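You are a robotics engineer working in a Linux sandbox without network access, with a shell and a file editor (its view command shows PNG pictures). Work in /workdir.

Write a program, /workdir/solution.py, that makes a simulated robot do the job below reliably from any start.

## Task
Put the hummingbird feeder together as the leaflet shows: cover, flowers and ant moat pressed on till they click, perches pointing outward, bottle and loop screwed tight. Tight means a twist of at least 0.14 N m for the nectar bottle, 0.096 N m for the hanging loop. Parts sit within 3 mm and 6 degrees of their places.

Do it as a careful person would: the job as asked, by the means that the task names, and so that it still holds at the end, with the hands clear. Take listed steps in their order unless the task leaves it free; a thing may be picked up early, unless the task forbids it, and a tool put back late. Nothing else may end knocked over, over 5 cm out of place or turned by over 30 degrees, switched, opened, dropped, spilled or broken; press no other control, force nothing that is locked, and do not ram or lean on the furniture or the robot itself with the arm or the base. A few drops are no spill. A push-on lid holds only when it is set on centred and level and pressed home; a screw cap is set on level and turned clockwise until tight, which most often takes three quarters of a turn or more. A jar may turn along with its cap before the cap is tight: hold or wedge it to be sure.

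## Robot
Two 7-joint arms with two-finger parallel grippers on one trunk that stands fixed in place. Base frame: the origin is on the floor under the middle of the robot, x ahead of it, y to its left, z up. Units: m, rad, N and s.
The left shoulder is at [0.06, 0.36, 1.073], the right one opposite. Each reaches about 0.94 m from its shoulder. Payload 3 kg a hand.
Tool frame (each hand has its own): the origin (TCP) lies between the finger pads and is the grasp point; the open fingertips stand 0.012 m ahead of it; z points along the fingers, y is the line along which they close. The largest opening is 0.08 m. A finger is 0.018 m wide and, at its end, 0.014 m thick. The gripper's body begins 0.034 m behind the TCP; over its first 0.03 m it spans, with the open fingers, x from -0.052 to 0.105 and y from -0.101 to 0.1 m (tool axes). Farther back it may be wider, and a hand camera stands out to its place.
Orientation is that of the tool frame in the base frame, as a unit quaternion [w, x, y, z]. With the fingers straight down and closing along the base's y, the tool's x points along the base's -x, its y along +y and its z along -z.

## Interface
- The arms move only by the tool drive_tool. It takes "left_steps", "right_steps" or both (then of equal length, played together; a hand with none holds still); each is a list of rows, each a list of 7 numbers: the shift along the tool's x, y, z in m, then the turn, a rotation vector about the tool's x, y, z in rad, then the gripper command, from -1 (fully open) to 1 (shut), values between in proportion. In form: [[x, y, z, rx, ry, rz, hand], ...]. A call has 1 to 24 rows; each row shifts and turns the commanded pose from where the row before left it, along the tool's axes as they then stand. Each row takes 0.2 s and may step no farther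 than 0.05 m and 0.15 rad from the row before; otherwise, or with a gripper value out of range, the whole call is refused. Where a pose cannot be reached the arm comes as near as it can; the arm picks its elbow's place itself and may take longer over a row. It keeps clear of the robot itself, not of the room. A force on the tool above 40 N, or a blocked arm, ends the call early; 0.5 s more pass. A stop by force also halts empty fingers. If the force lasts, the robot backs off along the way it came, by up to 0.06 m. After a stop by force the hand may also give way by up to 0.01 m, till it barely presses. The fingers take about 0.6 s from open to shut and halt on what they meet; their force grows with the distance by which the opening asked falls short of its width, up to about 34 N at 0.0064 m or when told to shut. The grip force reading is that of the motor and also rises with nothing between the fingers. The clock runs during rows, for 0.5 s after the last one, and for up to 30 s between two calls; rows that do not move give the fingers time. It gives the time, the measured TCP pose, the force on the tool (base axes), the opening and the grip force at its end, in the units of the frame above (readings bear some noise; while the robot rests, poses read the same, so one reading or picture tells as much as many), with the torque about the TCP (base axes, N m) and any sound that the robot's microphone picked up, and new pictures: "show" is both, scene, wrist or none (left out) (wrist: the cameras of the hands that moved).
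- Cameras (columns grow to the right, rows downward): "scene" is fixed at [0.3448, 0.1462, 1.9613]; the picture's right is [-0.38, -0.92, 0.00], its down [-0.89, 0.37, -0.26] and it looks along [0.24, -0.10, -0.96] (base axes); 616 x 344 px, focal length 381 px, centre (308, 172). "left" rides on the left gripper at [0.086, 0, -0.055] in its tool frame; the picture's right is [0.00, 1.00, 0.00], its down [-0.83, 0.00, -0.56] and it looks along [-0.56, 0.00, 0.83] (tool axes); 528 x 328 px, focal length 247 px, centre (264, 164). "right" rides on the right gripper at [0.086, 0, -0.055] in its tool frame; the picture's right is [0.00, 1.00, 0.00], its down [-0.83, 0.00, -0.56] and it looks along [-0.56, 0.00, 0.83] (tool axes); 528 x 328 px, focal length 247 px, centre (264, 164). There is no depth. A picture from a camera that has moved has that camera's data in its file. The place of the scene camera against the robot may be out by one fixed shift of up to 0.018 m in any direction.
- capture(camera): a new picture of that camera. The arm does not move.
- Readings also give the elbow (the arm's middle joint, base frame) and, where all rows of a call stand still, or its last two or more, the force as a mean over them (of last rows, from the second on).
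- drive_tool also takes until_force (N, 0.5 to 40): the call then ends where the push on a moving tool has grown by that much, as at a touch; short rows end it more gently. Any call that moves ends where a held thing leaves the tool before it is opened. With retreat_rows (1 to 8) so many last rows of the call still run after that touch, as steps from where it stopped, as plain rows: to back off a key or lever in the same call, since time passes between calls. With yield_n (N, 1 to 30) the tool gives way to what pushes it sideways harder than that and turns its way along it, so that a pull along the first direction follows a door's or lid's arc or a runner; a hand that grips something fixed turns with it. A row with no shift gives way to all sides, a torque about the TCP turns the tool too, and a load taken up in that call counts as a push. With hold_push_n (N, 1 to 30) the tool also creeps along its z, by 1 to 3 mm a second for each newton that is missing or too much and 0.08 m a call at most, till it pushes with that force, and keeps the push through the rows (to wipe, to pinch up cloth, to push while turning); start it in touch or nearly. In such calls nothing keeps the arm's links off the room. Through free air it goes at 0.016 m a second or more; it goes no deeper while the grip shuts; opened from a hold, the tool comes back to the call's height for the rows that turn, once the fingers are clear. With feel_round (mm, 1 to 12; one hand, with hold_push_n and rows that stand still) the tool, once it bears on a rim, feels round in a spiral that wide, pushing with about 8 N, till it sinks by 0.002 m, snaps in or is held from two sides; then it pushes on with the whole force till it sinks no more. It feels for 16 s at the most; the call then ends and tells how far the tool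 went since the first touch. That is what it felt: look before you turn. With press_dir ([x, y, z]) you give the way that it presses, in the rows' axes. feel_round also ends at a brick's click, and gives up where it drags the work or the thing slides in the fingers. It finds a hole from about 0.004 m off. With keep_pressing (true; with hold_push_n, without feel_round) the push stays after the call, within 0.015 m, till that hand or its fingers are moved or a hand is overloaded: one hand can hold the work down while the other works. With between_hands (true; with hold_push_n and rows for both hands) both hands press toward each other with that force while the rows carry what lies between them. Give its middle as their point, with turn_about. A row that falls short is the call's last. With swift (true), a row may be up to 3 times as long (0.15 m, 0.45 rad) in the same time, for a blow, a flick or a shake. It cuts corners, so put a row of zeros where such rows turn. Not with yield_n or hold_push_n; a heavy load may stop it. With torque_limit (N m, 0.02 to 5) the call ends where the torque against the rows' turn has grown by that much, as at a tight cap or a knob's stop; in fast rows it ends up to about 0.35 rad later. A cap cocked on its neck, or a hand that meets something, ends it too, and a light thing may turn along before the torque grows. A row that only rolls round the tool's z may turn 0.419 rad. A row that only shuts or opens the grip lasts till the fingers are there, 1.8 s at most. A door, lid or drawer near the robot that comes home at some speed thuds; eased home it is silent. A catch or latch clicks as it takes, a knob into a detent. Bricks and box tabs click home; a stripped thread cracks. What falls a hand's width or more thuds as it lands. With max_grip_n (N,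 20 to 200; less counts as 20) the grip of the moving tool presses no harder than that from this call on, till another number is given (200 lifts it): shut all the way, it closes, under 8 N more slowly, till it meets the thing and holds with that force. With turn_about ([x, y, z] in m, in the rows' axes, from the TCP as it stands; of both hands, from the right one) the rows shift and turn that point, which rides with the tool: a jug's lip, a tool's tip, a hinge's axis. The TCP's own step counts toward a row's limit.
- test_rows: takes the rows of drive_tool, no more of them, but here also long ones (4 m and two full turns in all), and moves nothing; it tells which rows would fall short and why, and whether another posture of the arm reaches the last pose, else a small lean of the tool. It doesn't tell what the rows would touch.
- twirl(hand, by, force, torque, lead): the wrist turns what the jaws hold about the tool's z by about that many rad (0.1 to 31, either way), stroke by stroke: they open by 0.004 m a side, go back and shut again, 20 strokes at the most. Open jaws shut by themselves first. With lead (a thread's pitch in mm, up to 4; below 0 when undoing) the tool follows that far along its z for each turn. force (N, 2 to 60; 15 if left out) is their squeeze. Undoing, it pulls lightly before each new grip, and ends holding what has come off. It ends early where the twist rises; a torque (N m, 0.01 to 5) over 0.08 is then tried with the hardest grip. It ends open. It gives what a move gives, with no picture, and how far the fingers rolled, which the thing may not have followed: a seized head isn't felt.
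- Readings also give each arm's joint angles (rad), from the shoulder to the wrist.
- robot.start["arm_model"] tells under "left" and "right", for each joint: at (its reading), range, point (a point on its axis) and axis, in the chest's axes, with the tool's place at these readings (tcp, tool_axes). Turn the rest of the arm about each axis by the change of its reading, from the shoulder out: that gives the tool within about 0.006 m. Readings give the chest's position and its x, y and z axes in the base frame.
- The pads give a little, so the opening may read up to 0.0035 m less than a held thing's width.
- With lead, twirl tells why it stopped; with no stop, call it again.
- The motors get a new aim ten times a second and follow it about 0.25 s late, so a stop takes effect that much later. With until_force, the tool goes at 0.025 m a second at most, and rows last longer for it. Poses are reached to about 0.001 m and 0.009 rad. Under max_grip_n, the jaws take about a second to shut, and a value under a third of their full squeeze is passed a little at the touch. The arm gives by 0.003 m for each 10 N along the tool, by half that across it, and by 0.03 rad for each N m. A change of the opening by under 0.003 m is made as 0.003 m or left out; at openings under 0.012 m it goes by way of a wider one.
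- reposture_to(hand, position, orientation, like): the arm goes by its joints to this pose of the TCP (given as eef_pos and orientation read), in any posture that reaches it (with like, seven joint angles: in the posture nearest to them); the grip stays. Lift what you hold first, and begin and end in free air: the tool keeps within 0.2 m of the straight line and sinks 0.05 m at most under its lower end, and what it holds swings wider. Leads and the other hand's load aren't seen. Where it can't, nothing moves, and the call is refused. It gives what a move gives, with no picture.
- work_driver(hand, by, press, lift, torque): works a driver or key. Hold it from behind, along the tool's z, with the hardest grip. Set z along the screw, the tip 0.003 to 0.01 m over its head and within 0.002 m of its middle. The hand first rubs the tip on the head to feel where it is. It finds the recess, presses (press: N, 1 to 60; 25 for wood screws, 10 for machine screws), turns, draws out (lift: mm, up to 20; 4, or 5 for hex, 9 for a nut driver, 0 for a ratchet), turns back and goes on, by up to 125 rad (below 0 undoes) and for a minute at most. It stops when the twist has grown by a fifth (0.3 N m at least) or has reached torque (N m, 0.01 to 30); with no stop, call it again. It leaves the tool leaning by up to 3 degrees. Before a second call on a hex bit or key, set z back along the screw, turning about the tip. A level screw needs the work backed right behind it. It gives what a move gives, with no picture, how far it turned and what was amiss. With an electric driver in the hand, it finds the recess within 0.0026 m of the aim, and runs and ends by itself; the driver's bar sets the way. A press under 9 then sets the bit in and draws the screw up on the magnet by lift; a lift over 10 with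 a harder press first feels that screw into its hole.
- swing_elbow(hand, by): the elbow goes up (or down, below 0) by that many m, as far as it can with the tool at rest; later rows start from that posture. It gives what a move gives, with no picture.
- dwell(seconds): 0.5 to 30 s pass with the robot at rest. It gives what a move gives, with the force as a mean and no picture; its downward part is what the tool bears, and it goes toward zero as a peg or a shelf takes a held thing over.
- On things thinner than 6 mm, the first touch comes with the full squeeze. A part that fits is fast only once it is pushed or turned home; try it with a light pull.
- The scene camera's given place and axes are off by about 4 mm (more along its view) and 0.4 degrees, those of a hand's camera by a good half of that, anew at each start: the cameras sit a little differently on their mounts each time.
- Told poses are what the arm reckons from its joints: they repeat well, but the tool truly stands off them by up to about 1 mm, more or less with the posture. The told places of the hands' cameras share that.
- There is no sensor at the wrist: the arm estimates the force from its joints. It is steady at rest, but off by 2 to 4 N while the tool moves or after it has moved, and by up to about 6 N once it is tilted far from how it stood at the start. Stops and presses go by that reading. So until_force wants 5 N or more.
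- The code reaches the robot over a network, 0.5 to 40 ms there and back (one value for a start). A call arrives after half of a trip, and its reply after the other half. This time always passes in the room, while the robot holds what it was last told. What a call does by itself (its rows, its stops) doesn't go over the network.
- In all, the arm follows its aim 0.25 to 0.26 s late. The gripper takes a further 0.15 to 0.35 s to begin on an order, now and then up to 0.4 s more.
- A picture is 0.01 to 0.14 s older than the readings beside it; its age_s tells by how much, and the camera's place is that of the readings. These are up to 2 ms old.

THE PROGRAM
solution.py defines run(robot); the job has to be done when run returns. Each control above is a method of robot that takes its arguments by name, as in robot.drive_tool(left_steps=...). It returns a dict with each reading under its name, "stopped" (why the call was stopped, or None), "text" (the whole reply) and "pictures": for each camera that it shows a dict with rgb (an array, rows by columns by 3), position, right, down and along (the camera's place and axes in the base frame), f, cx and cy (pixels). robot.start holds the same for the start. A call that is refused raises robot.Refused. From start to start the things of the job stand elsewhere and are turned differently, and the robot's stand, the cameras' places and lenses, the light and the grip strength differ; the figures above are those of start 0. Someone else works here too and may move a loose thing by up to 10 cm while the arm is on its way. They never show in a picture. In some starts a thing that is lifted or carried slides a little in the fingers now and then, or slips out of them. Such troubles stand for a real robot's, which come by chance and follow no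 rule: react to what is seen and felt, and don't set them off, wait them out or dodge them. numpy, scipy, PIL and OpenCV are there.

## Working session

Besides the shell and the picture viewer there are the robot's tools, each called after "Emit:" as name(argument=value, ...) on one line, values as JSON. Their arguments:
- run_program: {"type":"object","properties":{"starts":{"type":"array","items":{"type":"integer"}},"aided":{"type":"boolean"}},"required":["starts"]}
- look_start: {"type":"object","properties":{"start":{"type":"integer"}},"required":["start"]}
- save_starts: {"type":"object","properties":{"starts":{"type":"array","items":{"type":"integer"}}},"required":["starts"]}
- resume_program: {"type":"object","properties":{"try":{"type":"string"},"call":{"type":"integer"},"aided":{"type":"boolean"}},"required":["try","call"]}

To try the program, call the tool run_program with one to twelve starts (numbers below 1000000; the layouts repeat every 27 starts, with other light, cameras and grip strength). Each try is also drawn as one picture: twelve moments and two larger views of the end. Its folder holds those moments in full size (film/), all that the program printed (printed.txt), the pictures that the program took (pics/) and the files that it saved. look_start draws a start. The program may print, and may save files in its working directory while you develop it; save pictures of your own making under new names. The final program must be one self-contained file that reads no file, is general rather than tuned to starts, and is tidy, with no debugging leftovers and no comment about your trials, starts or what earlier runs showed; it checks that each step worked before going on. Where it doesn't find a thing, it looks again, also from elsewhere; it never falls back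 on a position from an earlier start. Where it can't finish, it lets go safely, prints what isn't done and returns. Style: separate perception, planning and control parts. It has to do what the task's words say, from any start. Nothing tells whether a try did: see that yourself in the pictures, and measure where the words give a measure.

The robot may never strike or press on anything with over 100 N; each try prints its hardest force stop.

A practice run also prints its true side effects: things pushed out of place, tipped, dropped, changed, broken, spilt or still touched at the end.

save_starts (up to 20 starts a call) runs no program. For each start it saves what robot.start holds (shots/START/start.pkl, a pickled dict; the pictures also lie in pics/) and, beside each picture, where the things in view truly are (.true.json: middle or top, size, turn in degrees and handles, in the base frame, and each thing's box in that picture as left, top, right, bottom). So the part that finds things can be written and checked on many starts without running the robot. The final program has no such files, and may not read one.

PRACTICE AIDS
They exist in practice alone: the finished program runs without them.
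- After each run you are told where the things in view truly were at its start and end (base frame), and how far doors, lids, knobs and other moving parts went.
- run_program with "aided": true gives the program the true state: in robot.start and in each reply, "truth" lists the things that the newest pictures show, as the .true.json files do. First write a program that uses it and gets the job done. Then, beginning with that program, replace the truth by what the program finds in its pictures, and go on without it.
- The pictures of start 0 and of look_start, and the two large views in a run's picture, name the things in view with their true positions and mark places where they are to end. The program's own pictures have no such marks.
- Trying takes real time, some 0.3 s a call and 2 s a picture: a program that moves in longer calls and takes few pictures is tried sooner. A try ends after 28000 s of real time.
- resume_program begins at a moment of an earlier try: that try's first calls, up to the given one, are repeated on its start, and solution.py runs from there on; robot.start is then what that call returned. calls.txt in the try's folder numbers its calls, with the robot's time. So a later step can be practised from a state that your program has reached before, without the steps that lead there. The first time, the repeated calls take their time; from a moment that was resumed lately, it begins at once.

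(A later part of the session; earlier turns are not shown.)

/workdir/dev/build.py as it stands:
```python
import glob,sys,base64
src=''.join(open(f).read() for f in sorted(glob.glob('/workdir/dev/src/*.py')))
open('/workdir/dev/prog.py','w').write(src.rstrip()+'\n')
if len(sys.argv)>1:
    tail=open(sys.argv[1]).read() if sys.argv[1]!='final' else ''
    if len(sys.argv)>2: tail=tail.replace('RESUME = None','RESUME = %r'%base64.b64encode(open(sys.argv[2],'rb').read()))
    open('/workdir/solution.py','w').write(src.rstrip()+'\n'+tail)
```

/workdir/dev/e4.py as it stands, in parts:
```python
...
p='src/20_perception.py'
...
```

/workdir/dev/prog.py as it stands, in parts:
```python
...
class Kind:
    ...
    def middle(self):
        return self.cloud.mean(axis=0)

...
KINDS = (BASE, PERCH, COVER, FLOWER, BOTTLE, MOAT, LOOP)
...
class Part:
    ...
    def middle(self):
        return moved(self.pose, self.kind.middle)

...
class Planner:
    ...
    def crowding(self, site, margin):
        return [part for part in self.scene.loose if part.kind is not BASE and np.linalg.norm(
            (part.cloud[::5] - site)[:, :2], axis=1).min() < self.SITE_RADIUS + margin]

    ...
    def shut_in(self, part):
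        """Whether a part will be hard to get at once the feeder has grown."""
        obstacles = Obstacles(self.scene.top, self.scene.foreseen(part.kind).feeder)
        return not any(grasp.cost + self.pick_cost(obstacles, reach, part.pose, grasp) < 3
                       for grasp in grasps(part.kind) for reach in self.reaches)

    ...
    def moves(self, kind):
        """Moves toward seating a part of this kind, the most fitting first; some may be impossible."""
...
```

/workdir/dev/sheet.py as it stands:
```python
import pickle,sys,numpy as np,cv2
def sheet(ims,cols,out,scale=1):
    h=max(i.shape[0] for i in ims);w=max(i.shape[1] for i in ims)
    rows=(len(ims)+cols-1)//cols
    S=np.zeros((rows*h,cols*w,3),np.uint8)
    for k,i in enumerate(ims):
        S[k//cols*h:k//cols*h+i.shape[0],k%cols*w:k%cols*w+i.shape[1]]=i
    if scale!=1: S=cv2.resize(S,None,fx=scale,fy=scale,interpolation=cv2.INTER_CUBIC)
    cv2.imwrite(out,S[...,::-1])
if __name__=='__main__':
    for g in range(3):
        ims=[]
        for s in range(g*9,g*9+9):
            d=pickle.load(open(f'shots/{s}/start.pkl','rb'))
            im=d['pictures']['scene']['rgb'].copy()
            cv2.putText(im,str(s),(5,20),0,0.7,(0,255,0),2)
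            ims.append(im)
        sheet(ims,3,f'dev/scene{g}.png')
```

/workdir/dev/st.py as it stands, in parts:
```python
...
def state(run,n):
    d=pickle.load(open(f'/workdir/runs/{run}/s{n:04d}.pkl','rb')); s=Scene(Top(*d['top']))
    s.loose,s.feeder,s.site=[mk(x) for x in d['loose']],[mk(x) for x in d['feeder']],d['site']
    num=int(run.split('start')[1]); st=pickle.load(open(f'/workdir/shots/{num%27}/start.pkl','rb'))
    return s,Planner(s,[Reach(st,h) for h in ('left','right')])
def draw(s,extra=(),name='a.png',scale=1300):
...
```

```bash
cd /workdir/dev; cat src/40_control.py
```

```text
# ======================================================================================
# Control
# ======================================================================================

class Arm:
    """One arm with its gripper and its camera."""

    GIVE = 0.0003       # along the tool, for each newton
    STILL = [0.0] * 6

    def __init__(self, robot, side):
        self.robot, self.side, self.reach = robot, side, Reach(robot.start, side)
        self.reading = robot.start
        self.opening = FULL_OPENING     # as asked of the gripper
        self.clicked = False            # whether a click was heard since this was last cleared
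        self.calibrated = False
        self.mount = np.eye(4)          # the camera's true pose in its told frame
        self.offset = np.zeros(3)       # from told positions to those of the scene

    @property
    def pose(self):
        w, *xyz = self.reading[f"{self.side}_orientation"]
        return frame(self.reading[f"{self.side}_eef_pos"] + self.offset, Rotation.from_quat([*xyz, w]).as_matrix())

    @property
    def width(self):
        return self.reading[f"{self.side}_width"]

    @property
    def bearing(self):
        """The upward force on the tool."""
        return self.reading[f"{self.side}_wrist_force"][2]

    def look(self, top=None):
        picture = self.robot.capture(camera=self.side)["pictures"][self.side]
        axes = Rotation.from_matrix(np.c_[picture["right"], picture["down"], picture["along"]]).as_matrix()
        view = View(picture["rgb"], picture["f"], (picture["cx"], picture["cy"]),
                    frame(picture["position"] + self.offset, axes) @ self.mount,
                    [moved(self.pose, shape) for shape in finger_shapes(self.width)])
        if top:
            view.balance_on(top)
        return view

    def play(self, steps, openings=None, **options):
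        """Runs steps of the tool, each with an opening of the fingers; tells why they were stopped, if they were."""
        rows = [[*map(float, step), float(np.clip(1 - 2 * opening / FULL_OPENING, -1, 1))]
                for step, opening in zip(steps, openings or itertools.repeat(self.opening))]
        for k in range(0, len(rows), 24):
            try:
                self.reading = self.robot.drive_tool(**{f"{self.side}_steps": rows[k:k + 24]}, **options)
            except self.robot.Refused as refusal:
                raise Trouble(f"a move was refused: {refusal}") from refusal
            self.clicked |= "snap" in self.reading["text"]
            if stop := self.reading["stopped"]:
                if "left the tool" in stop:
                    raise Trouble(f"a part has slipped out of the {self.side} hand")
                return stop
        return None

    def steps(self, path, length=0.049):
        steps = []
        for start, goal in itertools.pairwise([self.pose, *path]):
            change = inverse(start) @ goal
            shift, spin = change[:3, 3], rotation_vector(change[:3, :3])
            count = math.ceil(max(np.linalg.norm(shift) / length, np.linalg.norm(spin) / 0.148, 1))
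            steps += [[*shift @ rotation(spin * k / count) / count, *spin / count] for k in range(count)]
        return steps

    def follow(self, path, exact=False):
        """Goes through free air along poses, and corrects what is left at the last."""
        goal, tolerance = path[-1], (0.0003, 0.25) if exact else (0.003, 1.5)
        for _ in range(4):
            if stop := self.play(self.steps(path)):
                raise Trouble(f"the {self.side} arm was stopped: {stop}")
            path = [goal]
            if within(self.pose, goal, *tolerance):
                return
        if not within(self.pose, goal, 0.003, 1.5):
            self.reach.shunned.append(goal)
            raise Trouble(f"the {self.side} arm falls short of its goal")

    def lift_elbow(self):
        """Brings the elbow back up if it has wandered aside."""
        pose = self.pose
        if np.linalg.norm(self.reach.posture(pose[:3, 3], pose[:3, 2]).elbow - self.reading[f"{self.side}_elbow"]) > 0.07:
            with contextlib.suppress(self.robot.Refused):
                self.reading = self.robot.swing_elbow(hand=self.side, by=0.3)

    def unwind(self):
        """Takes the arm back to its first posture if its shoulder has wound up."""
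        first, now = (reading[f"{self.side}_joint angles"] for reading in (self.robot.start, self.reading))
        if abs(now[0] - first[0]) > 1.2:
            with contextlib.suppress(self.robot.Refused):
                self.reading = self.robot.reposture_to(
                    hand=self.side, position=list(self.reading[f"{self.side}_eef_pos"]),
                    orientation=list(self.reading[f"{self.side}_orientation"]), like=[*first[:6], now[6]])

    def feel(self, goal, force, length=0.0015):
        """Goes slowly toward a pose till the push has grown by a force; tells how far short of it the tool is."""
        way = unit(goal[:3, 3] - self.pose[:3, 3])
        self.play(self.steps([goal], length), until_force=force)
        return (goal[:3, 3] - self.pose[:3, 3]) @ way

    def press(self, height, force):
        """Pushes straight down with a force, for the tool to end at a height; tells how far over it the tool is."""
        pose = self.pose
        self.feel(raised(pose, height - pose[2, 3] - self.GIVE * (force + 4)), force, 0.001)
        return self.pose[2, 3] - height

    def search(self):
        """Feels round in a spiral, pressing down, till a part that bears on a rim sinks in."""
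        self.play([self.STILL] * 2, hold_push_n=10, feel_round=3, press_dir=(-self.pose[2, :3]).tolist())

    def slide(self, shift, pressing):
        """Moves slowly sideways, pressing down or not."""
        steps = self.steps([shifted(self.pose, shift)], 0.004)
        if pressing:
            self.play([self.STILL] * 3 + steps, hold_push_n=8, press_dir=(-self.pose[2, :3]).tolist())
        else:
            self.play(steps, until_force=12)

    def set_opening(self, opening):
        self.opening = opening
        self.play([self.STILL])

    def close(self, width, opening):
        """Closes the fingers in small steps, so that they meet a thing of some width gently, and on to an opening."""
        openings = [*np.arange(self.opening - 0.0035, max(width - 0.005, opening + 0.003, 0.012), -0.0035), opening]
        self.opening = opening
        self.play([self.STILL] * len(openings), openings)

    def grip(self, width):
        """Shuts the fingers on a thing; tells whether it has about this width."""
        self.close(width, 0)
        return self.holds(width)

    def holds(self, width):
        return max(width - 0.007, 0.0008) < self.width < width + 0.003

    def screw(self, angle, press):
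        """Turns clockwise about the tool's axis while pressing along it."""
        count = math.ceil(max(angle / 11, 4))
        turning = [[0, 0, 0, 0, 0, math.radians(angle) / count]] * count
        if stop := self.play([self.STILL] * 4 + turning, hold_push_n=press):
            raise Trouble(f"the {self.side} arm was stopped: {stop}")

    def unhand(self, opening, press):
        """Lets go after a pressing turn, and takes back what the press has wound up."""
        self.set_opening(opening)
        self.play([[0, 0, -2 * self.GIVE * press - 0.004, 0, 0, 0]])
```

```bash
cd /workdir/dev; cat src/50_job.py
```

```text
Load = namedtuple("Load", "arm part grasp origin")      # the origin is the tool's pose at the pick


class Job:
    # Places of a hand from its shoulder: ahead, inward, up.
    STATIONS = ((0.42, -0.04, 0.10), (0.60, -0.04, 0.14), (0.60, 0.21, 0.14), (0.42, 0.21, 0.10))
    MORE_STATIONS = ((0.33, 0.08, 0.16), (0.50, -0.12, 0.18), (0.66, 0.08, 0.15), (0.52, 0.36, 0.16))
    PARKING = (0.36, -0.05, 0.09)
    MOST_SETBACKS = 12      # while one part is put in its place
    MOST_STEPS = 200
    MOST_SKEW = 3           # that is left to a perch

    def __init__(self, robot):
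        self.arms = {side: Arm(robot, side) for side in ("left", "right")}
        self.scene = self.planner = self.load = None
        self.active = None      # the arm that is out of its parking place
        self.witness = None     # the arm that has just measured the feeder
        self.screwed = 0.0      # how far the part that was last put on has been screwed
        self.tight = []
        self.unchecked = []     # the perches that the work may have jolted
        self.setbacks = Counter()       # by the number of parts that were in place

    # ------------------------------------------------------------ the order of work

    def assemble(self):
        for _ in range(self.MOST_STEPS):
            try:
                if not self.advance():
                    return
            except Trouble as trouble:
                self.recover(trouble)
        raise Trouble("the work makes no headway")

    def undone(self):
        """The kinds of parts that are not yet all in place and tight."""
        return [kind for kind in KINDS if not self.scene or len(self.scene.fitted(kind)) < kind.count
                or kind in TOP_GRIPS and self.scene.fitted(kind)[0] not in self.tight]

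    def advance(self):
        """Does the next step of the leaflet; tells whether there was one."""
        if self.scene is None:
            self.survey()
        if self.scene.site is None:
            self.scene.site = self.planner.choose_site()
            for loop in self.scene.lying(LOOP):     # from afar it is hard to tell which way it lies
                loop.doubtful = all(apart(loop.middle, arm.reach.shoulder) > 0.8 for arm in self.arms.values())
        doubtful, undone = [part for part in self.scene.loose if part.doubtful], self.undone()
        if doubtful:
            self.inspect(doubtful[0])
        elif self.unchecked:
            self.trim(self.unchecked.pop())
        elif undone and self.scene.lying(undone[0]):
            self.carry_out(self.planner.next_move(undone[0]))
        elif undone:
            self.tighten(self.scene.fitted(undone[0])[0])
        else:
            self.park()
            return False
        return True

    def recover(self, trouble):
        """Empties the hand and takes stock again."""
        stage = len(self.scene.feeder) if self.scene else 0
        while self.setbacks[stage] < self.MOST_SETBACKS:
            self.setbacks[stage] += 1
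            print(f"Setback: {trouble}. Looking again.")
            try:
                self.let_go()
                self.survey()
                return
            except Trouble as further:
                trouble = further
        raise trouble

    def let_go(self):
        """Puts back what is held, opens the hand and draws it away."""
        arm = self.active
        if arm is None:
            return
        arm.play([arm.STILL] * 5)       # emptied fingers take a moment to shut
        if self.load and arm.holds(self.load.grasp.width):
            arm.play(arm.steps([raised(arm.pose, 0.03)]))
            self.travel(arm, raised(self.load.origin, Planner.HOVER))
            arm.feel(self.load.origin, 7, 0.003)
        self.load = None
        arm.set_opening(min(arm.width + 0.012, FULL_OPENING) if arm.opening == 0 else arm.opening)
        if self.scene and arm.pose[2, 3] < self.scene.top.height + 0.24:
            arm.play(arm.steps([backed(arm.pose, 0.05)]))
        self.park()

    # ------------------------------------------------------------ getting about

    def travel(self, arm, goal, opening=None):
        if self.active is not arm:
            self.park()
        self.active = arm
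        arm.opening = opening or arm.opening
        if not self.load:
            arm.lift_elbow()
        if self.scene is None:
            arm.follow(arm.reach.between(arm.pose, goal))
            return
        boxes, carried = gripper_boxes(opening or arm.width), [self.load.part] if self.load else []
        if self.load:
            points = moved(inverse(self.load.grasp.pose), self.load.part.kind.points)
            boxes = np.r_[boxes, [np.c_[points.min(axis=0), points.max(axis=0)]]]
        arm.follow(self.planner.obstacles(*carried).route(arm.reach, arm.pose, goal, boxes, bool(carried)) or [goal])

    def park(self):
        if self.active:
            self.travel(self.active, self.active.reach.station(*self.PARKING), FULL_OPENING)
            self.active.unwind()
        self.active = None

    # ------------------------------------------------------------ looking

    def survey(self):
        """Finds everything from above, and from more places if something is missing."""
        views, self.witness = [], None
        for stations in (self.STATIONS, self.MORE_STATIONS):
            for arm in self.arms.values():
                for station in stations:
                    self.travel(arm, arm.reach.station(*station), FULL_OPENING)
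                    views.append(arm.look())
            try:
                if self.scene is None or self.scene.site is None:
                    self.scene = Scene(find_top(views))
                    self.planner = Planner(self.scene, [arm.reach for arm in self.arms.values()])
            except Trouble:
                if stations is self.MORE_STATIONS:
                    raise
                continue
            self.scene.take_stock(views)
            if not self.scene.missing():
                return
        if self.scene.site is None:
            raise Trouble(f"not in sight: {', '.join(kind.name for kind in self.scene.missing())}")
        self.scene.find_strays(views)

    def look_from(self, arm, poses):
        views = []
        for pose in poses:
            self.travel(arm, pose, FULL_OPENING)
            views.append(arm.look(self.scene.top))
        return views

    def inspect(self, part):
        """Looks at a part from several sides, with the arm that is nearer unless the other sees much more of it."""
        arm, poses = max(((arm, self.planner.viewpoints(arm.reach, part)) for arm in self.arms.values()),
                         key=lambda choice: len(choice[1]) + 2 * choice[0].calibrated
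                         - 5 * apart(choice[0].reach.shoulder, part.middle))
        if not arm.calibrated:
            self.calibrate(arm)
        self.scene.inspect(self.look_from(arm, poses[::2] if len(poses) > 6 else poses), part)

    def calibrate(self, arm):
        """Measures how the camera sits on the hand, and the height of the top, from views all about a part."""
        scene = self.scene
        targets = (scene.fitted(COVER) or scene.fitted(BASE)) + [
            part for part in scene.loose if not (part.doubtful or part.askew or part.kind in (BOTTLE, LOOP))]
        choices = [(part, poses) for part in targets if len(poses := self.planner.viewpoints(arm.reach, part)) >= 5]
        if not choices:
            return False
        target, poses = max(choices, key=lambda choice: len(choice[1]) + 60 * choice[0].kind.radius)
        views = self.look_from(arm, poses)
        with contextlib.suppress(Trouble):      # a camera that is far off its told place fits only all views together
            (scene.measure if target in scene.loose else scene.measure_feeder)(views[0], target)
        fit = fit_outlines(views, [target], scene.others(target), target.pose, (0.01, 0.01, 0.005, 0, 0, 0.05),
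                           (8, 8, 5, 3, 2, 2), (0.002,) * 3 + (0.005,) * 3)
        if fit.support < 0.6:
            raise Trouble(f"the {target.kind.name} is not where it was")
        arm.mount, arm.calibrated = arm.mount @ fit.mount, True
        arm.offset = arm.offset - fit.motion[2, 3] * Z
        return True

    def look_at_feeder(self, arm):
        cover = self.scene.fitted(COVER)[0]
        for view in self.look_from(arm, self.planner.viewpoints(arm.reach, cover)[:1]):
            self.scene.measure_feeder(view, cover)
        self.witness = arm

    def check_load(self, view):
        """Measures how the held part sits between the fingers."""
        arm, part, grasp, _ = self.load
        part.pose = arm.pose @ inverse(grasp.pose)
        part.pose = measure_held(view, part, arm.pose, self.scene.others(part))
        self.load = self.load._replace(grasp=grasp._replace(pose=inverse(part.pose) @ arm.pose))

    # ------------------------------------------------------------ moving a part

    def carry_out(self, move):
        arm, part = self.arms[move.reach.side], move.part
        if not arm.calibrated and self.calibrate(arm):
            return
        if move.seated and part.kind is BOTTLE and self.witness is not arm:     # once held, it hides the feeder
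            self.look_at_feeder(arm)
            return
        expected, part.doubtful = part.pose, True       # till the move has come to a good end
        self.travel(arm, backed(expected @ move.grasp.pose, Planner.STANDOFF), move.grasp.opening)
        try:
            self.scene.measure(arm.look(self.scene.top), part)
        except Trouble:
            arm.reach.shunned.append(expected @ move.grasp.pose)
            raise
        if not (within(expected, part.pose, 0.015, 20) and self.planner.allows(move)):
            part.doubtful = False
            return
        if move.grasp.width == 0:
            self.drag(arm, part, move.grasp, (move.goal - expected)[:3, 3])
            return
        self.pick(arm, part, move.grasp)
        self.travel(arm, raised(move.goal @ move.grasp.pose, Planner.HOVER))
        if move.seated and part.kind is not BASE:
            self.seat(move.goal)
        else:
            self.lay(move.goal)
        if move.seated:
            self.scene.count_in(part)
            self.screwed = 0.0
            if part.kind is FLOWER and not self.scene.lying(FLOWER):
                self.unchecked = self.scene.fitted(PERCH)
        self.release()
        if move.seated:
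            self.scene.confirm(arm.look(self.scene.top), part)
        elif part.askew:        # how it has toppled remains to be seen
            part.pose = part.kind.laid(part.pose, self.scene.top.height)
        else:
            part.pose = part.kind.laid(part.pose, self.scene.top.height)
            self.scene.measure(arm.look(self.scene.top), part)
            part.doubtful = False

    @staticmethod
    def approach(arm, tool, part):
        """Brings the open fingers along the tool's axis round a part."""
        arm.follow([backed(tool, 0.06), backed(tool, 0.035)], exact=True)
        if arm.feel(tool, 8, 0.004) > 0.003 and arm.feel(tool, 8) > 0.003:
            arm.reach.shunned.append(tool)
            raise Trouble(f"something is in the way at the {part.kind.name}")

    @staticmethod
    def drag(arm, part, grasp, shift):
        """Slides a part over the ground with a fingertip that presses on it or is hooked into it."""
        tool = part.pose @ grasp.pose
        arm.follow([backed(raised(tool, 0.015), 0.03), raised(tool, 0.015)], exact=True)
        if arm.press(tool[2, 3], 6) > 0.003:
            arm.press(tool[2, 3], 6)
        arm.slide(shift, pressing=arm.pose[2, 3] > tool[2, 3] - 0.002)
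        part.pose = shifted(part.pose, shift / 2)       # how far it has followed remains to be seen
        arm.follow([raised(arm.pose, 0.02), backed(raised(arm.pose, 0.02), 0.04)])

    def pick(self, arm, part, grasp):
        tool = part.pose @ grasp.pose
        self.approach(arm, tool, part)
        if not arm.grip(grasp.width):
            arm.reach.shunned.append(tool)
            raise Trouble(f"the fingers missed the {part.kind.name}")
        miss = inverse(tool) @ arm.pose     # of this, the pads take out what lies across them
        held = grasp.pose @ frame(miss[:3, 3] * (X + Z), rotation(rotation_vector(miss[:3, :3]) * Y))
        self.load = Load(arm, part, grasp._replace(pose=held), arm.pose)
        arm.follow([raised(arm.pose, 0.02)])

    def lay(self, goal):
        arm, part, grasp, _ = self.load
        tool = goal @ grasp.pose
        arm.follow([raised(tool, 0.03)], exact=True)
        if arm.feel(tool, 6, 0.003) > 0.004 and arm.feel(tool, 7) > 0.014:
            raise Trouble(f"something is in the way of the {part.kind.name}")
        part.pose = goal

    def seat(self, goal):
        """Puts the held part onto the one that takes it, and presses it home if it is one that clicks."""
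        arm, part = self.load.arm, self.load.part
        joint = JOINTS[part.kind]
        onto = self.scene.fitted(joint.onto)[0]
        seat = inverse(onto.pose) @ goal
        for _ in range(3):
            view = arm.look(self.scene.top)
            self.check_load(view)
            self.scene.measure_feeder(view, onto, [part])
            goal = onto.pose @ seat
            tool = goal @ self.load.grasp.pose
            if not self.planner.leaves_room(part, arm.reach, tool, self.load.grasp.opening):
                raise Trouble(f"the {part.kind.name} cannot be seated as it is held")
            arm.follow([raised(tool, joint.lead + 0.008)], exact=True)
            if self.insert(arm, tool[2, 3], joint):
                part.pose = goal
                return
            arm.follow([raised(arm.pose, 0.012), raised(tool, Planner.HOVER)])
        raise Trouble(f"the {part.kind.name} does not go on")

    @staticmethod
    def insert(arm, height, joint):
        """Lowers the tool to the height at which the part is home; tells whether the part went on."""
        arm.clicked, rest = False, height + joint.rest
        if all(arm.press(rest, force) > joint.entry - joint.rest for force in (6, 9)):
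            arm.search()
            if arm.pose[2, 3] > height + joint.entry and not arm.clicked:
                return False
        if not joint.clicks:
            if arm.press(rest, 9) > 0.0015:
                arm.press(rest, 16)
            return True
        for force in (14, 21, 28, 34):
            if not arm.clicked:
                arm.press(height, force)
        return arm.clicked

    def release(self):
        arm, _, grasp, _ = self.load
        self.load = None
        arm.set_opening(grasp.opening)
        arm.follow([backed(arm.pose, 0.05)])

    def trim(self, perch):
        """Looks whether a perch still points straight out, and turns it back between the open fingers if not."""
        scene = self.scene
        reach, grasp = self.planner.nudging(perch)
        for _ in range(4 if reach else 0):
            arm = self.arms[reach.side]
            self.travel(arm, backed(turned(perch.pose, -scene.skew(perch)) @ grasp.pose, Planner.STANDOFF), grasp.opening)
            scene.confirm(arm.look(scene.top), perch)
            if abs(scene.skew(perch)) < self.MOST_SKEW:
                return
            perch.pose = turned(perch.pose, -scene.skew(perch))
            self.approach(arm, perch.pose @ grasp.pose, perch)
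            arm.close(grasp.width, grasp.width)
            arm.set_opening(grasp.opening)
            arm.follow([backed(arm.pose, Planner.STANDOFF)])

    # ------------------------------------------------------------ screwing

    def tighten(self, part):
        """Screws a part on from above. It is tight when the whole feeder, pressed onto the top, turns along."""
        scene, kind, joint = self.scene, part.kind, JOINTS[part.kind]
        onto, top_grip, full = scene.fitted(joint.onto)[0], TOP_GRIPS[kind], 360 * joint.turns
        home = part.position.copy()
        while self.screwed < full + 720:
            reach, tool = self.planner.screwing(part, self.active and self.active.reach)
            arm = self.arms[reach.side]
            self.travel(arm, raised(tool, 0.035), top_grip.opening)
            scene.measure_feeder(arm.look(scene.top), scene.feeder[0])
            homeward = np.clip(0.6 * (home - part.position), -0.0012, 0.0012)       # lest the feeder creep away
            tool = shifted(tool, (part.position + homeward - tool[:3, 3]) * (1, 1, 0))
            arm.follow([raised(tool, 0.03)], exact=True)
            if arm.feel(tool, 8, 0.004) > 0.003 and arm.feel(tool, 8) > 0.003:
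                raise Trouble(f"something is in the way at the {kind.name}")
            if not arm.grip(top_grip.width):
                raise Trouble(f"the fingers missed the {kind.name}")
            try:
                run_up = 15 * int(np.clip((full - 45 - self.screwed) // 15, 0, 12))
                for angle in [run_up] * (run_up > 0) + [15] * (12 - run_up // 15):
                    arm.screw(angle, joint.press)
                    slip = -scene.measure_feeder(arm.look(scene.top), scene.feeder[0])
                    self.screwed += angle - slip
                    height = seats(kind)[0][2, 3] - joint.depth * min(self.screwed / full, 1)
                    part.pose = turned(part.pose, slip - angle)
                    part.pose[2, 3] = onto.position[2] + height
                    if angle == 15 and slip > 6 and arm.bearing > 0.7 * joint.press:
                        self.tight.append(part)
                        self.unchecked = scene.fitted(PERCH) if kind is LOOP else []
                        return
            finally:
                arm.unhand(top_grip.opening, joint.press)
                arm.follow([raised(frame(tool[:3, 3], arm.pose[:3, :3]), 0.035)])
        raise Trouble(f"the {kind.name} does not come tight")


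def run(robot):
    job = Job(robot)
    try:
        job.assemble()
    except Trouble as trouble:
        undone = ", ".join(kind.name for kind in job.undone())
        print(f"Giving up: {trouble}. Not done: {undone or 'clearing the hands'}.")
        try:
            job.let_go()
        except Trouble as further:
            print(f"The hands are not clear: {further}.")
    else:
        print("The feeder is put together.")
```

```bash
cd /workdir/dev; cat t6.py st.py lg.py verdict.py; ls ../tries 2>/dev/null | tail -15; ls ..
```

```text
import sys,time,pickle,json,glob; sys.path.insert(0,'/workdir/dev')
from t1 import *
import os; QUICK=os.environ.get('Q')
def layout(s):
    st=pickle.load(open(f'/workdir/shots/{s}/start.pkl','rb')); T={}
    for f in glob.glob(f'/workdir/shots/{s}/pics/*.true.json'):
        for t in json.load(open(f))['things']: T[(t['name'],tuple(t['centre']))]=t
    T=list(T.values()); L=[t['centre'] for t in T if 'leaflet' in t['name']]
    L=np.array(L[0] if L else {3:(0.87,0.06,0),5:(0.92,0.16,0),17:(0.92,0.06,0)}[s])*(1,1,0)+0.885*Z
    leaf=L+np.array([(-0.097,-0.214,0),(-0.097,0.214,0),(0.1,0.214,0.27),(0.1,-0.214,0.27)])
    sc=Scene(Top(frame(L+(-0.307,-0.683 if s not in(17,22) else -0.66,0)),0.42,0.905,leaf))
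    for t in T:
        a=truth_foot(t)
        if a: sc.loose.append(Part(a[0],frame((*a[1][:2],0.885))@turn(Z,a[2])@a[0].rest))
    return st,sc
def simulate(s,sc,st,verbose=False):
    R=[Reach(st,h) for h in ('left','right')]; pl=Planner(sc,R); t0=time.time(); pl.works_out=(lambda site:True) if QUICK else pl.works_out; sc.site=pl.choose_site(); log=[]
    at={r:r.station(0.36,-0.05,0.09) for r in R}; worst=0
    for kind in KINDS:
        while sc.lying(kind):
            t=time.time()
            try: m=pl.next_move(kind)
            except Trouble as e: log.append('FAIL '+str(e)); print(s,sc.site[:2].round(2),' '.join(log)); return False
            worst=max(worst,time.time()-t)
            log.append('%s%s%s%.1f'%(m.reach.side[0].upper(),m.part.kind.name[:3],'>' if m.seated else '=' if m.grasp.width==0 else '~',m.cost))
            g=m.part.pose@m.grasp.pose; boxes=gripper_boxes(m.grasp.opening); pts=moved(inverse(m.grasp.pose),m.part.kind.points)
            try:
                pl.obstacles().route(m.reach,at[m.reach],backed(g,0.075),boxes)
                ob=pl.obstacles(m.part); path=ob.route(m.reach,raised(g,0.02),raised(m.goal@m.grasp.pose,0.055),np.r_[boxes,[np.c_[pts.min(0),pts.max(0)]]],True)
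                if m.part.kind in (PERCH,FLOWER,LOOP) and any(apart(q[:3,3],c)<r for q in path for c,r in ob.holes): log.append('HOLE')
                if any(sc.top.inset(q[:3,3])<0 for q in path): log.append('OFF')
            except Trouble as e: log.append('NOROUTE')
            at[m.reach]=backed(m.goal@m.grasp.pose,0.05); m.part.pose=m.goal if m.seated else m.part.kind.laid(m.goal,sc.top.height)
            if m.seated: sc.loose.remove(m.part); sc.feeder.append(m.part)
            if len(log)>35: print(s,'LOOPING',log); return False
    print(s,sc.site[:2].round(2),[r.side[0] for r in pl.serving(sc.site)],' '.join(log),'| %.0fs %.1f'%(time.time()-t0,worst),flush=True); return True
if __name__=='__main__':
    for s in map(int,sys.argv[1:]): st,sc=layout(s); simulate(s,sc,st)
from ld import *
def state(run,n):
    d=pickle.load(open(f'/workdir/runs/{run}/s{n:04d}.pkl','rb')); s=Scene(Top(*d['top']))
    s.loose,s.feeder,s.site=[mk(x) for x in d['loose']],[mk(x) for x in d['feeder']],d['site']
    num=int(run.split('start')[1]); st=pickle.load(open(f'/workdir/shots/{num%27}/start.pkl','rb'))
    return s,Planner(s,[Reach(st,h) for h in ('left','right')])
def draw(s,extra=(),name='a.png',scale=1300):
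    top=s.top; W,H=int((top.size[1]+0.2)*scale),int((top.size[0]+0.2)*scale); im=np.full((H,W,3),255,np.uint8)
    px=lambda p:np.c_[(top.size[1]+0.1-top.local(p)[:,1])*scale,(top.size[0]+0.1-top.local(p)[:,0])*scale].astype(np.int32)
    cv2.polylines(im,[px(moved(top.pose,np.array([[0,0,0],[top.size[0],0,0],[*top.size,0],[0,top.size[1],0]])))],True,(0,0,0))
    cv2.polylines(im,[px(top.leaflet)],True,(120,120,120))
    col={'red':(220,0,0),'black':(0,0,0),'yellow':(220,180,0),'green':(0,150,0),'clear':(100,160,255),'metal':(90,90,90)}
    for p in s.feeder+s.loose+list(extra):
        for so in p.solids(): cv2.polylines(im,[cv2.convexHull(px(so.points))],True,col[so.colour])
    if s.site is not None: cv2.circle(im,tuple(px(s.site[None])[0].tolist()),int(0.112*scale),(200,200,200))
    cv2.imwrite('/workdir/dev/'+name,im[...,::-1]); return im
import sys,re
run,a,b=sys.argv[1],int(sys.argv[2]),int(sys.argv[3])
for l in open(f'/workdir/runs/{run}/log.txt'):
    n=int(l[1:l.index(']')])
    if a<=n<=b and 'advance' not in l: print(re.sub(r' +',' ',l.rstrip())[:170])
"""usage: verdict.py RUN...  short account of tries from their logs"""
import sys,glob,re
for run in sys.argv[1:]:
    for d in sorted(glob.glob(f'/workdir/runs/{run}*')):
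        try: L=open(d+'/log.txt').read().split('\n')
        except OSError: continue
        print(d.split('/')[-1],'moves',sum('MOVE' in l for l in L),'held',sum(' held ' in l for l in L),'swings',sum('swing_elbow' in l for l in L),'searches',sum('  search' in l for l in L))
        last=None; move=''
        for l in L:
            if 'MOVE' in l: move=' '.join(l.split()[2:5])
            if 'SETBACK' in l or 'DONE' in l or 'GAVE' in l or 'reposture' in l or 'inspect' in l or 'strays' in l or 'slid to' in l or ('trimmed' in l and abs(float(l.split()[-1]))>=3) or 'force' in l and 'text' in l and 'stopped' in l and 'grown' not in l and 'until' not in l:
                key=l.split(']',1)[1][:30]
                if key!=last: print('    ',re.sub(' +',' ',l)[:150],'<'+move+'>' if 'SETBACK' in l else '')
                last=key
dev
pics
runs
shots
solution.py
start0
```

```bash
cd /workdir/dev; cat tail.py; cat ld.py | head -60
```

```text
# ---- development logging
import pickle, time, base64, traceback
LOG = dict(calls=0, job=None, truth=[], n=0, t0=time.time())
RESUME = None
def P(*a):
    line = ' '.join(map(str, ('[%d]' % LOG['calls'], *a)))
    with open('log.txt', 'a') as f: f.write(line + '\n')
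    if a[0].startswith(('DONE', 'GAVE', 'not clear')): print(line)
class Spy:
    def __init__(s, robot): s.r = robot; s.start = robot.start; s.Refused = robot.Refused
    def __getattr__(s, name):
        def call(**k):
            r = getattr(s.r, name)(**k); LOG['calls'] += 1
            if name == 'capture':
                LOG['truth'] = r.get('truth', []); LOG['n'] += 1
            else:
                if name != 'drive_tool': P('   call', name, k.get('hand'), np.round(r[k['hand'] + '_joint angles'], 1))
                extra = [l[:170] for l in r['text'].split('\n') if not l.startswith(('clock', 'left_', 'right_', 'chest', 'left joints', 'right joints')) and 'changed by as much' not in l and not l.startswith('stops so far')]
                if extra and name == 'drive_tool': P('   text', extra)
                for h in ('left', 'right'):
                    if h + '_steps' in k and LOG['job']:
                        arm = LOG['job'].arms[h]; w, *xyz = r[h + '_orientation']; R = Rotation.from_quat([*xyz, w]).as_matrix()
                        e = arm.reach.posture(np.array(r[h + '_eef_pos']), R[:, 2]).elbow - r[h + '_elbow']
                        if np.linalg.norm(e) > 0.12: P('   elbow off', h, e.round(2))
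            return r
        return call
def truth_error(part):
    T = [t for t in LOG['truth'] if part.kind.name in t['name']]
    if not T: return ''
    c = moved(part.pose, (part.kind.points.min(0) + part.kind.points.max(0)) / 2)
    t = min(T, key=lambda t: np.linalg.norm(c - t['centre']))
    ref = part.pose[:3, 0] if part.pose[2, 2] > 0.8 else part.footing[:3, 0]
    yaw = t['yaw'] + {FLOWER: -90, BOTTLE: 180, LOOP: -90 if part.pose[2, 2] < 0.8 else 0}.get(part.kind, 0)
    return 'err %s yaw %.1f tilt %.0f/%d' % (((c - t['centre']) * 1e3).round(1), wrapped(azimuth(ref) - yaw, 90 if part.kind is COVER else part.kind.symmetry or 1), angle_between(part.pose[:3, 2], Z), t['tilt'])
_fit = fit_outlines
def fit_outlines(views, parts, others, pivot, *a, **k):
    f = _fit(views, parts, others, pivot, *a, **k); LOG.setdefault('fits', []).append('%.2f/%d' % (f.support, f.points)); return f
def fits(): return ' '.join(LOG.pop('fits', [])[-3:])
def dump(tag, *objects):
    out = []
    for o in objects:
        if isinstance(o, View): o = ('view', LOG['n'], o.focal, o.centre, o.camera, o.fingers, o.white, cv2.imencode('.png', o.rgb)[1])
        elif isinstance(o, Part): o = ('part', kn(o.kind), o.pose)
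        elif isinstance(o, Scene): o = ('scene', (o.top.pose, *o.top.size, o.top.leaflet), [(kn(p.kind), p.pose, p.doubtful, p.askew) for p in o.loose], [(p.kind.name, p.pose) for p in o.feeder], o.site)
        out.append(o)
    pickle.dump((out, LOG['truth']), open('d%04d_%s.pkl' % (LOG['calls'], tag), 'wb'))
def wrap(cls, name, before=None, after=None):
    f = getattr(cls, name); static = isinstance(cls.__dict__[name], staticmethod)
    def g(*a, **k):
        if before: before(*a, **k)
        try: r = f(*a, **k)
        except Trouble as e: P('  !', name, e, fits()); raise
        if after: after(r, *a, **k)
        return r
    setattr(cls, name, staticmethod(g) if static else g)
def kn(k): return k.name
def state(job):
    s = job.scene
    return dict(top=(s.top.pose, *s.top.size, s.top.leaflet), loose=[(kn(p.kind), p.pose, p.doubtful, p.askew) for p in s.loose], unchecked=[s.feeder.index(p) for p in job.unchecked], feeder=[(p.kind.name, p.pose) for p in s.feeder], site=s.site,
                arms={h: (a.opening, a.calibrated, a.mount, a.offset) for h, a in job.arms.items()}, active=job.active and job.active.side,
                screwed=job.screwed, tight=[p.kind.name for p in job.tight], calls=LOG['calls'])
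wrap(Job, 'advance', lambda job: job.scene and pickle.dump(state(job), open('s%04d.pkl' % LOG['calls'], 'wb')))
wrap(Job, 'carry_out', lambda job, m: P('MOVE', m.reach.side, kn(m.part.kind), 'seat' if m.seated else 'lay', 'cost %.1f' % m.cost, m.part.middle[:2].round(3), '->', m.goal[:2, 3].round(3), 'pitch %.0f' % angle_between((m.part.pose @ m.grasp.pose)[:3, 2], -Z), 't%.0f' % (time.time() - LOG['t0'])))
wrap(Job, 'calibrate', None, lambda r, job, arm: P(' calib', arm.side, arm.calibrated, (arm.mount[:3, 3] * 1e3).round(1), (rotation_vector(arm.mount[:3, :3]) * 1e3).round(1), 'top %.4f' % (job.scene.top.height - arm.offset[2]), fits()))
wrap(Scene, 'take_stock', lambda s, views: dump('stock', s, *views), lambda r, s, views: P(' stock', 'top %.3f' % s.top.height, ' '.join('%s%s' % (p.kind.name[:3], p.middle[:2].round(2)) for p in s.loose), fits()[:0]))
wrap(Scene, 'measure', lambda s, v, p: dump('measure', s, v, p), lambda r, s, v, p: P(' measure', kn(p.kind), truth_error(p), fits()))
wrap(Scene, 'measure_feeder', lambda s, v, g, held=(): dump('feeder', s, v, g, *held), lambda r, s, v, g, held=(): P(' feeder', g.kind.name, 'turn %.1f' % r, g.position.round(4), truth_error(g), fits()))
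wrap(Scene, 'confirm', None, lambda r, s, v, p: P(' confirm', truth_error(p), 'rel %.1f' % wrapped(azimuth(p.pose[:3, 0]) - azimuth(s.feeder[0].pose[:3, 0]), 90), fits()))
wrap(Scene, 'inspect', lambda s, views, p: dump('inspect', s, p, *views), lambda r, s, views, p: P(' inspect', p.kind.name, len(views), 'askew', p.askew, 'fitted', p in s.feeder, p.middle.round(3), 'lean %.0f' % p.kind.lean(p.pose[2, :3]), truth_error(p), fits()))
wrap(Scene, 'find_strays', None, lambda r, s, views: P(' strays', ' '.join('%s%s' % (p.kind.name[:3], p.middle.round(3)) for p in s.loose if p.doubtful)))
wrap(Job, 'trim', lambda job, p: P('TRIM', p.position.round(3), 'skew %.1f' % job.scene.skew(p)), lambda r, job, p: P(' trimmed', 'skew %.1f' % job.scene.skew(p)))
wrap(Job, 'recover', lambda job, t: P('SETBACK', t))
_undone = Job.undone
Job.undone = lambda job: [] if LOG.get('stop') and len(job.scene.feeder) >= LOG['stop'] else _undone(job)
wrap(Arm, 'slide', lambda arm, s, pressing: P('  slide from', arm.pose[:3, 3].round(4), pressing), lambda r, arm, s, pressing: P('  slid to', arm.pose[:3, 3].round(4), arm.reading[arm.side + '_wrist_force']))
def _held0(job, view):
    arm, part, grasp, _ = job.load; LOG['g'] = grasp.pose; part.pose = arm.pose @ inverse(grasp.pose); dump('held', job.scene, view, part, arm.pose)
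def _held1(r, job, view):
    c = inverse(job.load.grasp.pose) @ LOG['g']
    P(' held', (c[:3, 3] * 1e3).round(1), np.degrees(rotation_vector(c[:3, :3])).round(1), 'w', job.load.arm.width, truth_error(job.load.part), fits())
wrap(Job, 'check_load', _held0, _held1)
wrap(Arm, 'grip', None, lambda r, arm, w: r or P('  grip wanted', w, 'got', arm.width))
wrap(Arm, 'press', None, lambda r, arm, h, f: P('  press', f, '%.1f' % (r * 1e3), arm.clicked))
wrap(Arm, 'search', None, lambda r, arm: P('  search', 'z %.4f' % arm.pose[2, 3], arm.clicked))
wrap(Arm, 'screw', None, lambda r, arm, a, p: P('  screw', a, 'z %.4f' % arm.pose[2, 3], 'F', arm.bearing))
def run(robot):
    job = LOG['job'] = Job(Spy(robot))
    if RESUME:
        d = pickle.loads(base64.b64decode(RESUME)); K = {k.name + '#' * i: k for k in KINDS for i in range(6)}; s = job.scene = Scene(Top(*d['top'])); LOG['calls'] = d['calls']
        s.loose, s.feeder, s.site = [Part(K[x[0]], x[1]) for x in d['loose']], [Part(K[n], p) for n, p in d['feeder']], d['site']
        for p, x in zip(s.loose, d['loose']): p.doubtful, p.askew = x[2:] or (False, False)
        job.unchecked = [s.feeder[k] for k in d.get('unchecked', [])]
        job.planner = Planner(s, [a.reach for a in job.arms.values()]); job.active = job.arms.get(d['active'])
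        for h, a in job.arms.items(): a.opening, a.calibrated, a.mount, a.offset = d['arms'][h]
        LOG['stop'] = d.get('stop'); LOG['drop'] = d.get('drop'); job.screwed = d['screwed']; job.tight = [p for p in s.feeder if p.kind.name in d['tight']]
    try:
        job.assemble(); P('DONE setbacks', job.setbacks.total(), 't%.0f' % (time.time() - LOG['t0']))
    except Trouble as trouble:
        P('GAVE UP', trouble)
        try: job.let_go()
        except Trouble as e: P('not clear', e)
import sys,glob,pickle,time; sys.path.insert(0,'/workdir/dev')
from prog import *
from sheet import sheet
K={k.name+'#'*i:k for k in KINDS for i in range(6)}
def mk(o):
    p=Part(K[o[0]],o[1])
    if len(o)>2: p.doubtful,p.askew=o[2:4]
    return p
def load(f):
    objs,truth=pickle.load(open(f,'rb')); out=[]; scene=None
    for o in objs:
        if isinstance(o,tuple) and o[0]=='scene':
            scene=Scene(Top(*o[1])); scene.loose=[mk(x) for x in o[2]]; scene.feeder=[mk(x) for x in o[3]]; scene.site=o[4]; o=scene
        elif isinstance(o,tuple) and o[0]=='view':
            v=View(cv2.imdecode(o[7],1),o[2],o[3]+0.5,o[4],o[5]); v.white=o[6]; o=v
        elif isinstance(o,tuple) and o[0]=='part':
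            o=next(p for p in scene.loose+scene.feeder if p.kind is K[o[1]] and np.allclose(p.pose,o[2]))
        out.append(o)
    return out,truth
def overlay(v,parts,scale=2):
    im=cv2.resize(v.rgb,None,fx=scale,fy=scale,interpolation=cv2.INTER_CUBIC); im=(255*(im/255.)**0.75).astype(np.uint8)
    for p in parts:
        solids=p.solids()
        for col in {s.colour for s in solids if s.sharp}:
            try: _,px,_=outline(v,[s for s in solids if s.colour==col])
            except Exception: continue
            for q in (px*scale+(scale-1)/2).round().astype(int)[::2]:
                if 0<=q[0]<im.shape[1] and 0<=q[1]<im.shape[0]: im[q[1],q[0]]=(0,255,255)
    return im
if __name__=='__main__':
    run=sys.argv[1]; ims=[]; scale=2 if len(sys.argv)<5 else 1
    for n in sys.argv[2:]:
        for f in sorted(glob.glob(f'/workdir/runs/{run}/d{int(n):04d}_*.pkl'))[-1:]:
            o,t=load(f); ims+=[overlay(v,o[0].feeder+o[0].loose,scale) for v in o if isinstance(v,View)]
    sheet(ims,1 if scale==2 and len(ims)<3 else 2,'/workdir/dev/a.png',1 if len(ims)<7 else 0.5 if scale==2 else 1)
```

```bash
cd /workdir/dev; ls ../runs | tail -14; python build.py; python lg.py $(ls ../runs | grep 042 | grep 'start2$') 0 260 | grep -v "press\|text" | head -70
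```

```text
041_start5
041_start7
042_start0
042_start1
042_start11
042_start17
042_start2
042_start26
042_start3
042_start4
042_start5
042_start6
042_start8
042_start9
[17] stock top 0.884 bas[ 0.67 -0.26] per[ 0.66 -0.12] per[0.67 0.18] per[0.59 0.21] per[0.61 0.39] cov[0.66 0.02] flo[ 0.74 -0.11] flo[0.65 0.31] flo[0.72 0.26] flo[0.72
[17] MOVE right cover lay cost 0.0 [0.663 0.018] -> [ 0.726 -0.396] pitch 0 t104
[33] measure base err [ 1.8 2.1 -1.1] yaw -0.4 tilt 0/0 0.65/355
[33] calib right True [-1.9 0.9 1.8] [-5.9 1.6 -5.4] top 0.8859 0.88/2711
[33] MOVE right perch lay cost 0.0 [ 0.66 -0.121] -> [ 0.726 -0.396] pitch 0 t133
[35] measure perch err [ 0. -0.2 -0.7] yaw 0.4 tilt 0/0 0.99/176
[51] measure perch err [-0.2 -0.4 -0.7] yaw -0.4 tilt 0/0 0.99/203
[51] MOVE right flower lay cost 0.0 [ 0.743 -0.099] -> [ 0.621 -0.156] pitch 0 t156
[53] measure flower err [ 1.9 -0.9 -0.8] yaw -0.2 tilt 0/0 1.00/90
[69] measure flower err [-0.4 -1.2 -0.8] yaw -0.6 tilt 0/0 0.98/104
[69] MOVE left perch lay cost 0.3 [0.673 0.177] -> [0.696 0.189] pitch 0 t176
[70] elbow off right [0. 0.13 0.02]
[84] call swing_elbow left [ 0.1 0.6 0.2 1.6 0.5 1. -1.8]
[88] measure cover err [ 3. -4.3 0. ] yaw -0.7 tilt 0/0 1.00/254
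[88] calib left True [ 3.5 -0.4 2.5] [-0.6 4.8 4.1] top 0.8831 0.95/1915
[88] MOVE left perch lay cost 0.3 [0.673 0.177] -> [0.696 0.189] pitch 0 t200
[90] measure perch err [-1.3 -1.7 -0.7] yaw -0.5 tilt 0/0 0.95/142
[106] measure perch err [-0.7 -1.1 -0.7] yaw -0.2 tilt 0/0 0.88/162
[106] MOVE left perch lay cost 0.3 [0.707 0.189] -> [0.696 0.189] pitch 10 t226
[108] measure perch err [-0.9 -1. -0.7] yaw -0.1 tilt 0/0 0.90/172
[124] measure perch err [-0.9 -0.5 -0.7] yaw -0.1 tilt 0/0 0.85/200
[124] MOVE left perch lay cost 0.3 [0.706 0.189] -> [0.696 0.189] pitch 10 t252
[126] measure perch err [-1.2 -0.6 -0.7] yaw -0.0 tilt 0/0 0.90/173
[142] measure perch err [-1.4 -1. -0.7] yaw 0.2 tilt 0/0 0.77/200
[142] MOVE left perch lay cost 0.3 [0.707 0.189] -> [0.696 0.189] pitch 10 t277
[144] measure perch err [-1.2 -1.1 -0.7] yaw 0.2 tilt 0/0 0.89/171
[160] measure perch err [-1. -1.5 -0.7] yaw 0.0 tilt 0/0 0.85/198
[160] MOVE left perch lay cost 0.3 [0.707 0.188] -> [0.696 0.189] pitch 10 t301
[162] measure perch err [-1.2 -1.6 -0.7] yaw 0.1 tilt 0/0 0.88/173
[178] measure perch err [-0.8 -1.5 -0.7] yaw -0.5 tilt 0/0 0.81/200
[178] MOVE left perch lay cost 0.3 [0.707 0.189] -> [0.696 0.189] pitch 10 t323
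[180] measure perch err [-0.6 -1.8 -0.7] yaw -0.4 tilt 0/0 0.88/173
[196] measure perch err [-1.1 -1.2 -0.7] yaw -0.3 tilt 0/0 0.87/199
[196] MOVE left perch lay cost 0.3 [0.706 0.189] -> [0.696 0.189] pitch 10 t346
[198] measure perch err [-1. -1.3 -0.7] yaw -0.2 tilt 0/0 0.87/174
[214] measure perch err [-1.1 -1.4 -0.7] yaw -0.4 tilt 0/0 0.75/199
[214] MOVE left perch lay cost 0.3 [0.706 0.189] -> [0.696 0.189] pitch 10 t368
[216] measure perch err [-1.1 -1.6 -0.7] yaw -0.6 tilt 0/0 0.88/171
[232] measure perch err [-1.2 -1.1 -0.7] yaw 0.0 tilt 0/0 0.83/199
[232] SETBACK no arm can get the base to its place
[246] call swing_elbow right [ 0.2 -0.6 -0.3 2.4 -0.2 1.4 0. ]
[254] stock top 0.884 bas[ 0.68 -0.26] per[0.71 0.19] per[0.59 0.22] per[0.61 0.39] per[ 0.72 -0.39] cov[0.66 0.02] flo[ 0.62 -0.16] flo[0.66 0.32] flo[0.72 0.26] flo[0.7
[254] MOVE left perch lay cost 0.3 [0.707 0.19 ] -> [0.696 0.189] pitch 10 t422
[257] measure perch err [-1. -1.3 -0.7] yaw 0.2 tilt 0/0 0.91/174
```

```bash
cd /workdir/dev; cat > z1.py <<'E'
from st import *
import sys
s,pl=state(sys.argv[1],int(sys.argv[2])); kind={k.name:k for k in KINDS}[sys.argv[3]]
print('site',s.site)
print('crowd',[(p.kind.name,p.middle.round(2)) for p in pl.crowding(s.site,0.004)])
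print('shut',[(p.kind.name,p.middle.round(2)) for p in s.loose if p.kind is not kind and pl.shut_in(p)])
for i,m in enumerate(pl.moves(kind)):
    print(m.cost,m.part.kind.name,m.part.middle.round(3),m.reach and m.reach.side,m.goal is not None and m.goal[:2,3].round(3),m.seated)
    if i>6: break
draw(s)
E
OMP_NUM_THREADS=1 python z1.py 042_start2 106 base; OMP_NUM_THREADS=1 python z1.py 042_start2 69 base
```

```text
site [0.65093748 0.01940933 0.884     ]
crowd [('cover', array([0.67, 0.02, 0.89]))]
shut []
inf cover [0.668 0.021 0.892] None False False
0.3 perch [0.707 0.189 0.89 ] left [0.696 0.189] False
site [0.65093748 0.01940933 0.884     ]
crowd [('cover', array([0.66, 0.02, 0.89]))]
shut []
inf cover [0.663 0.018 0.892] None False False
0.3 perch [0.673 0.177 0.89 ] left [0.696 0.189] False
```

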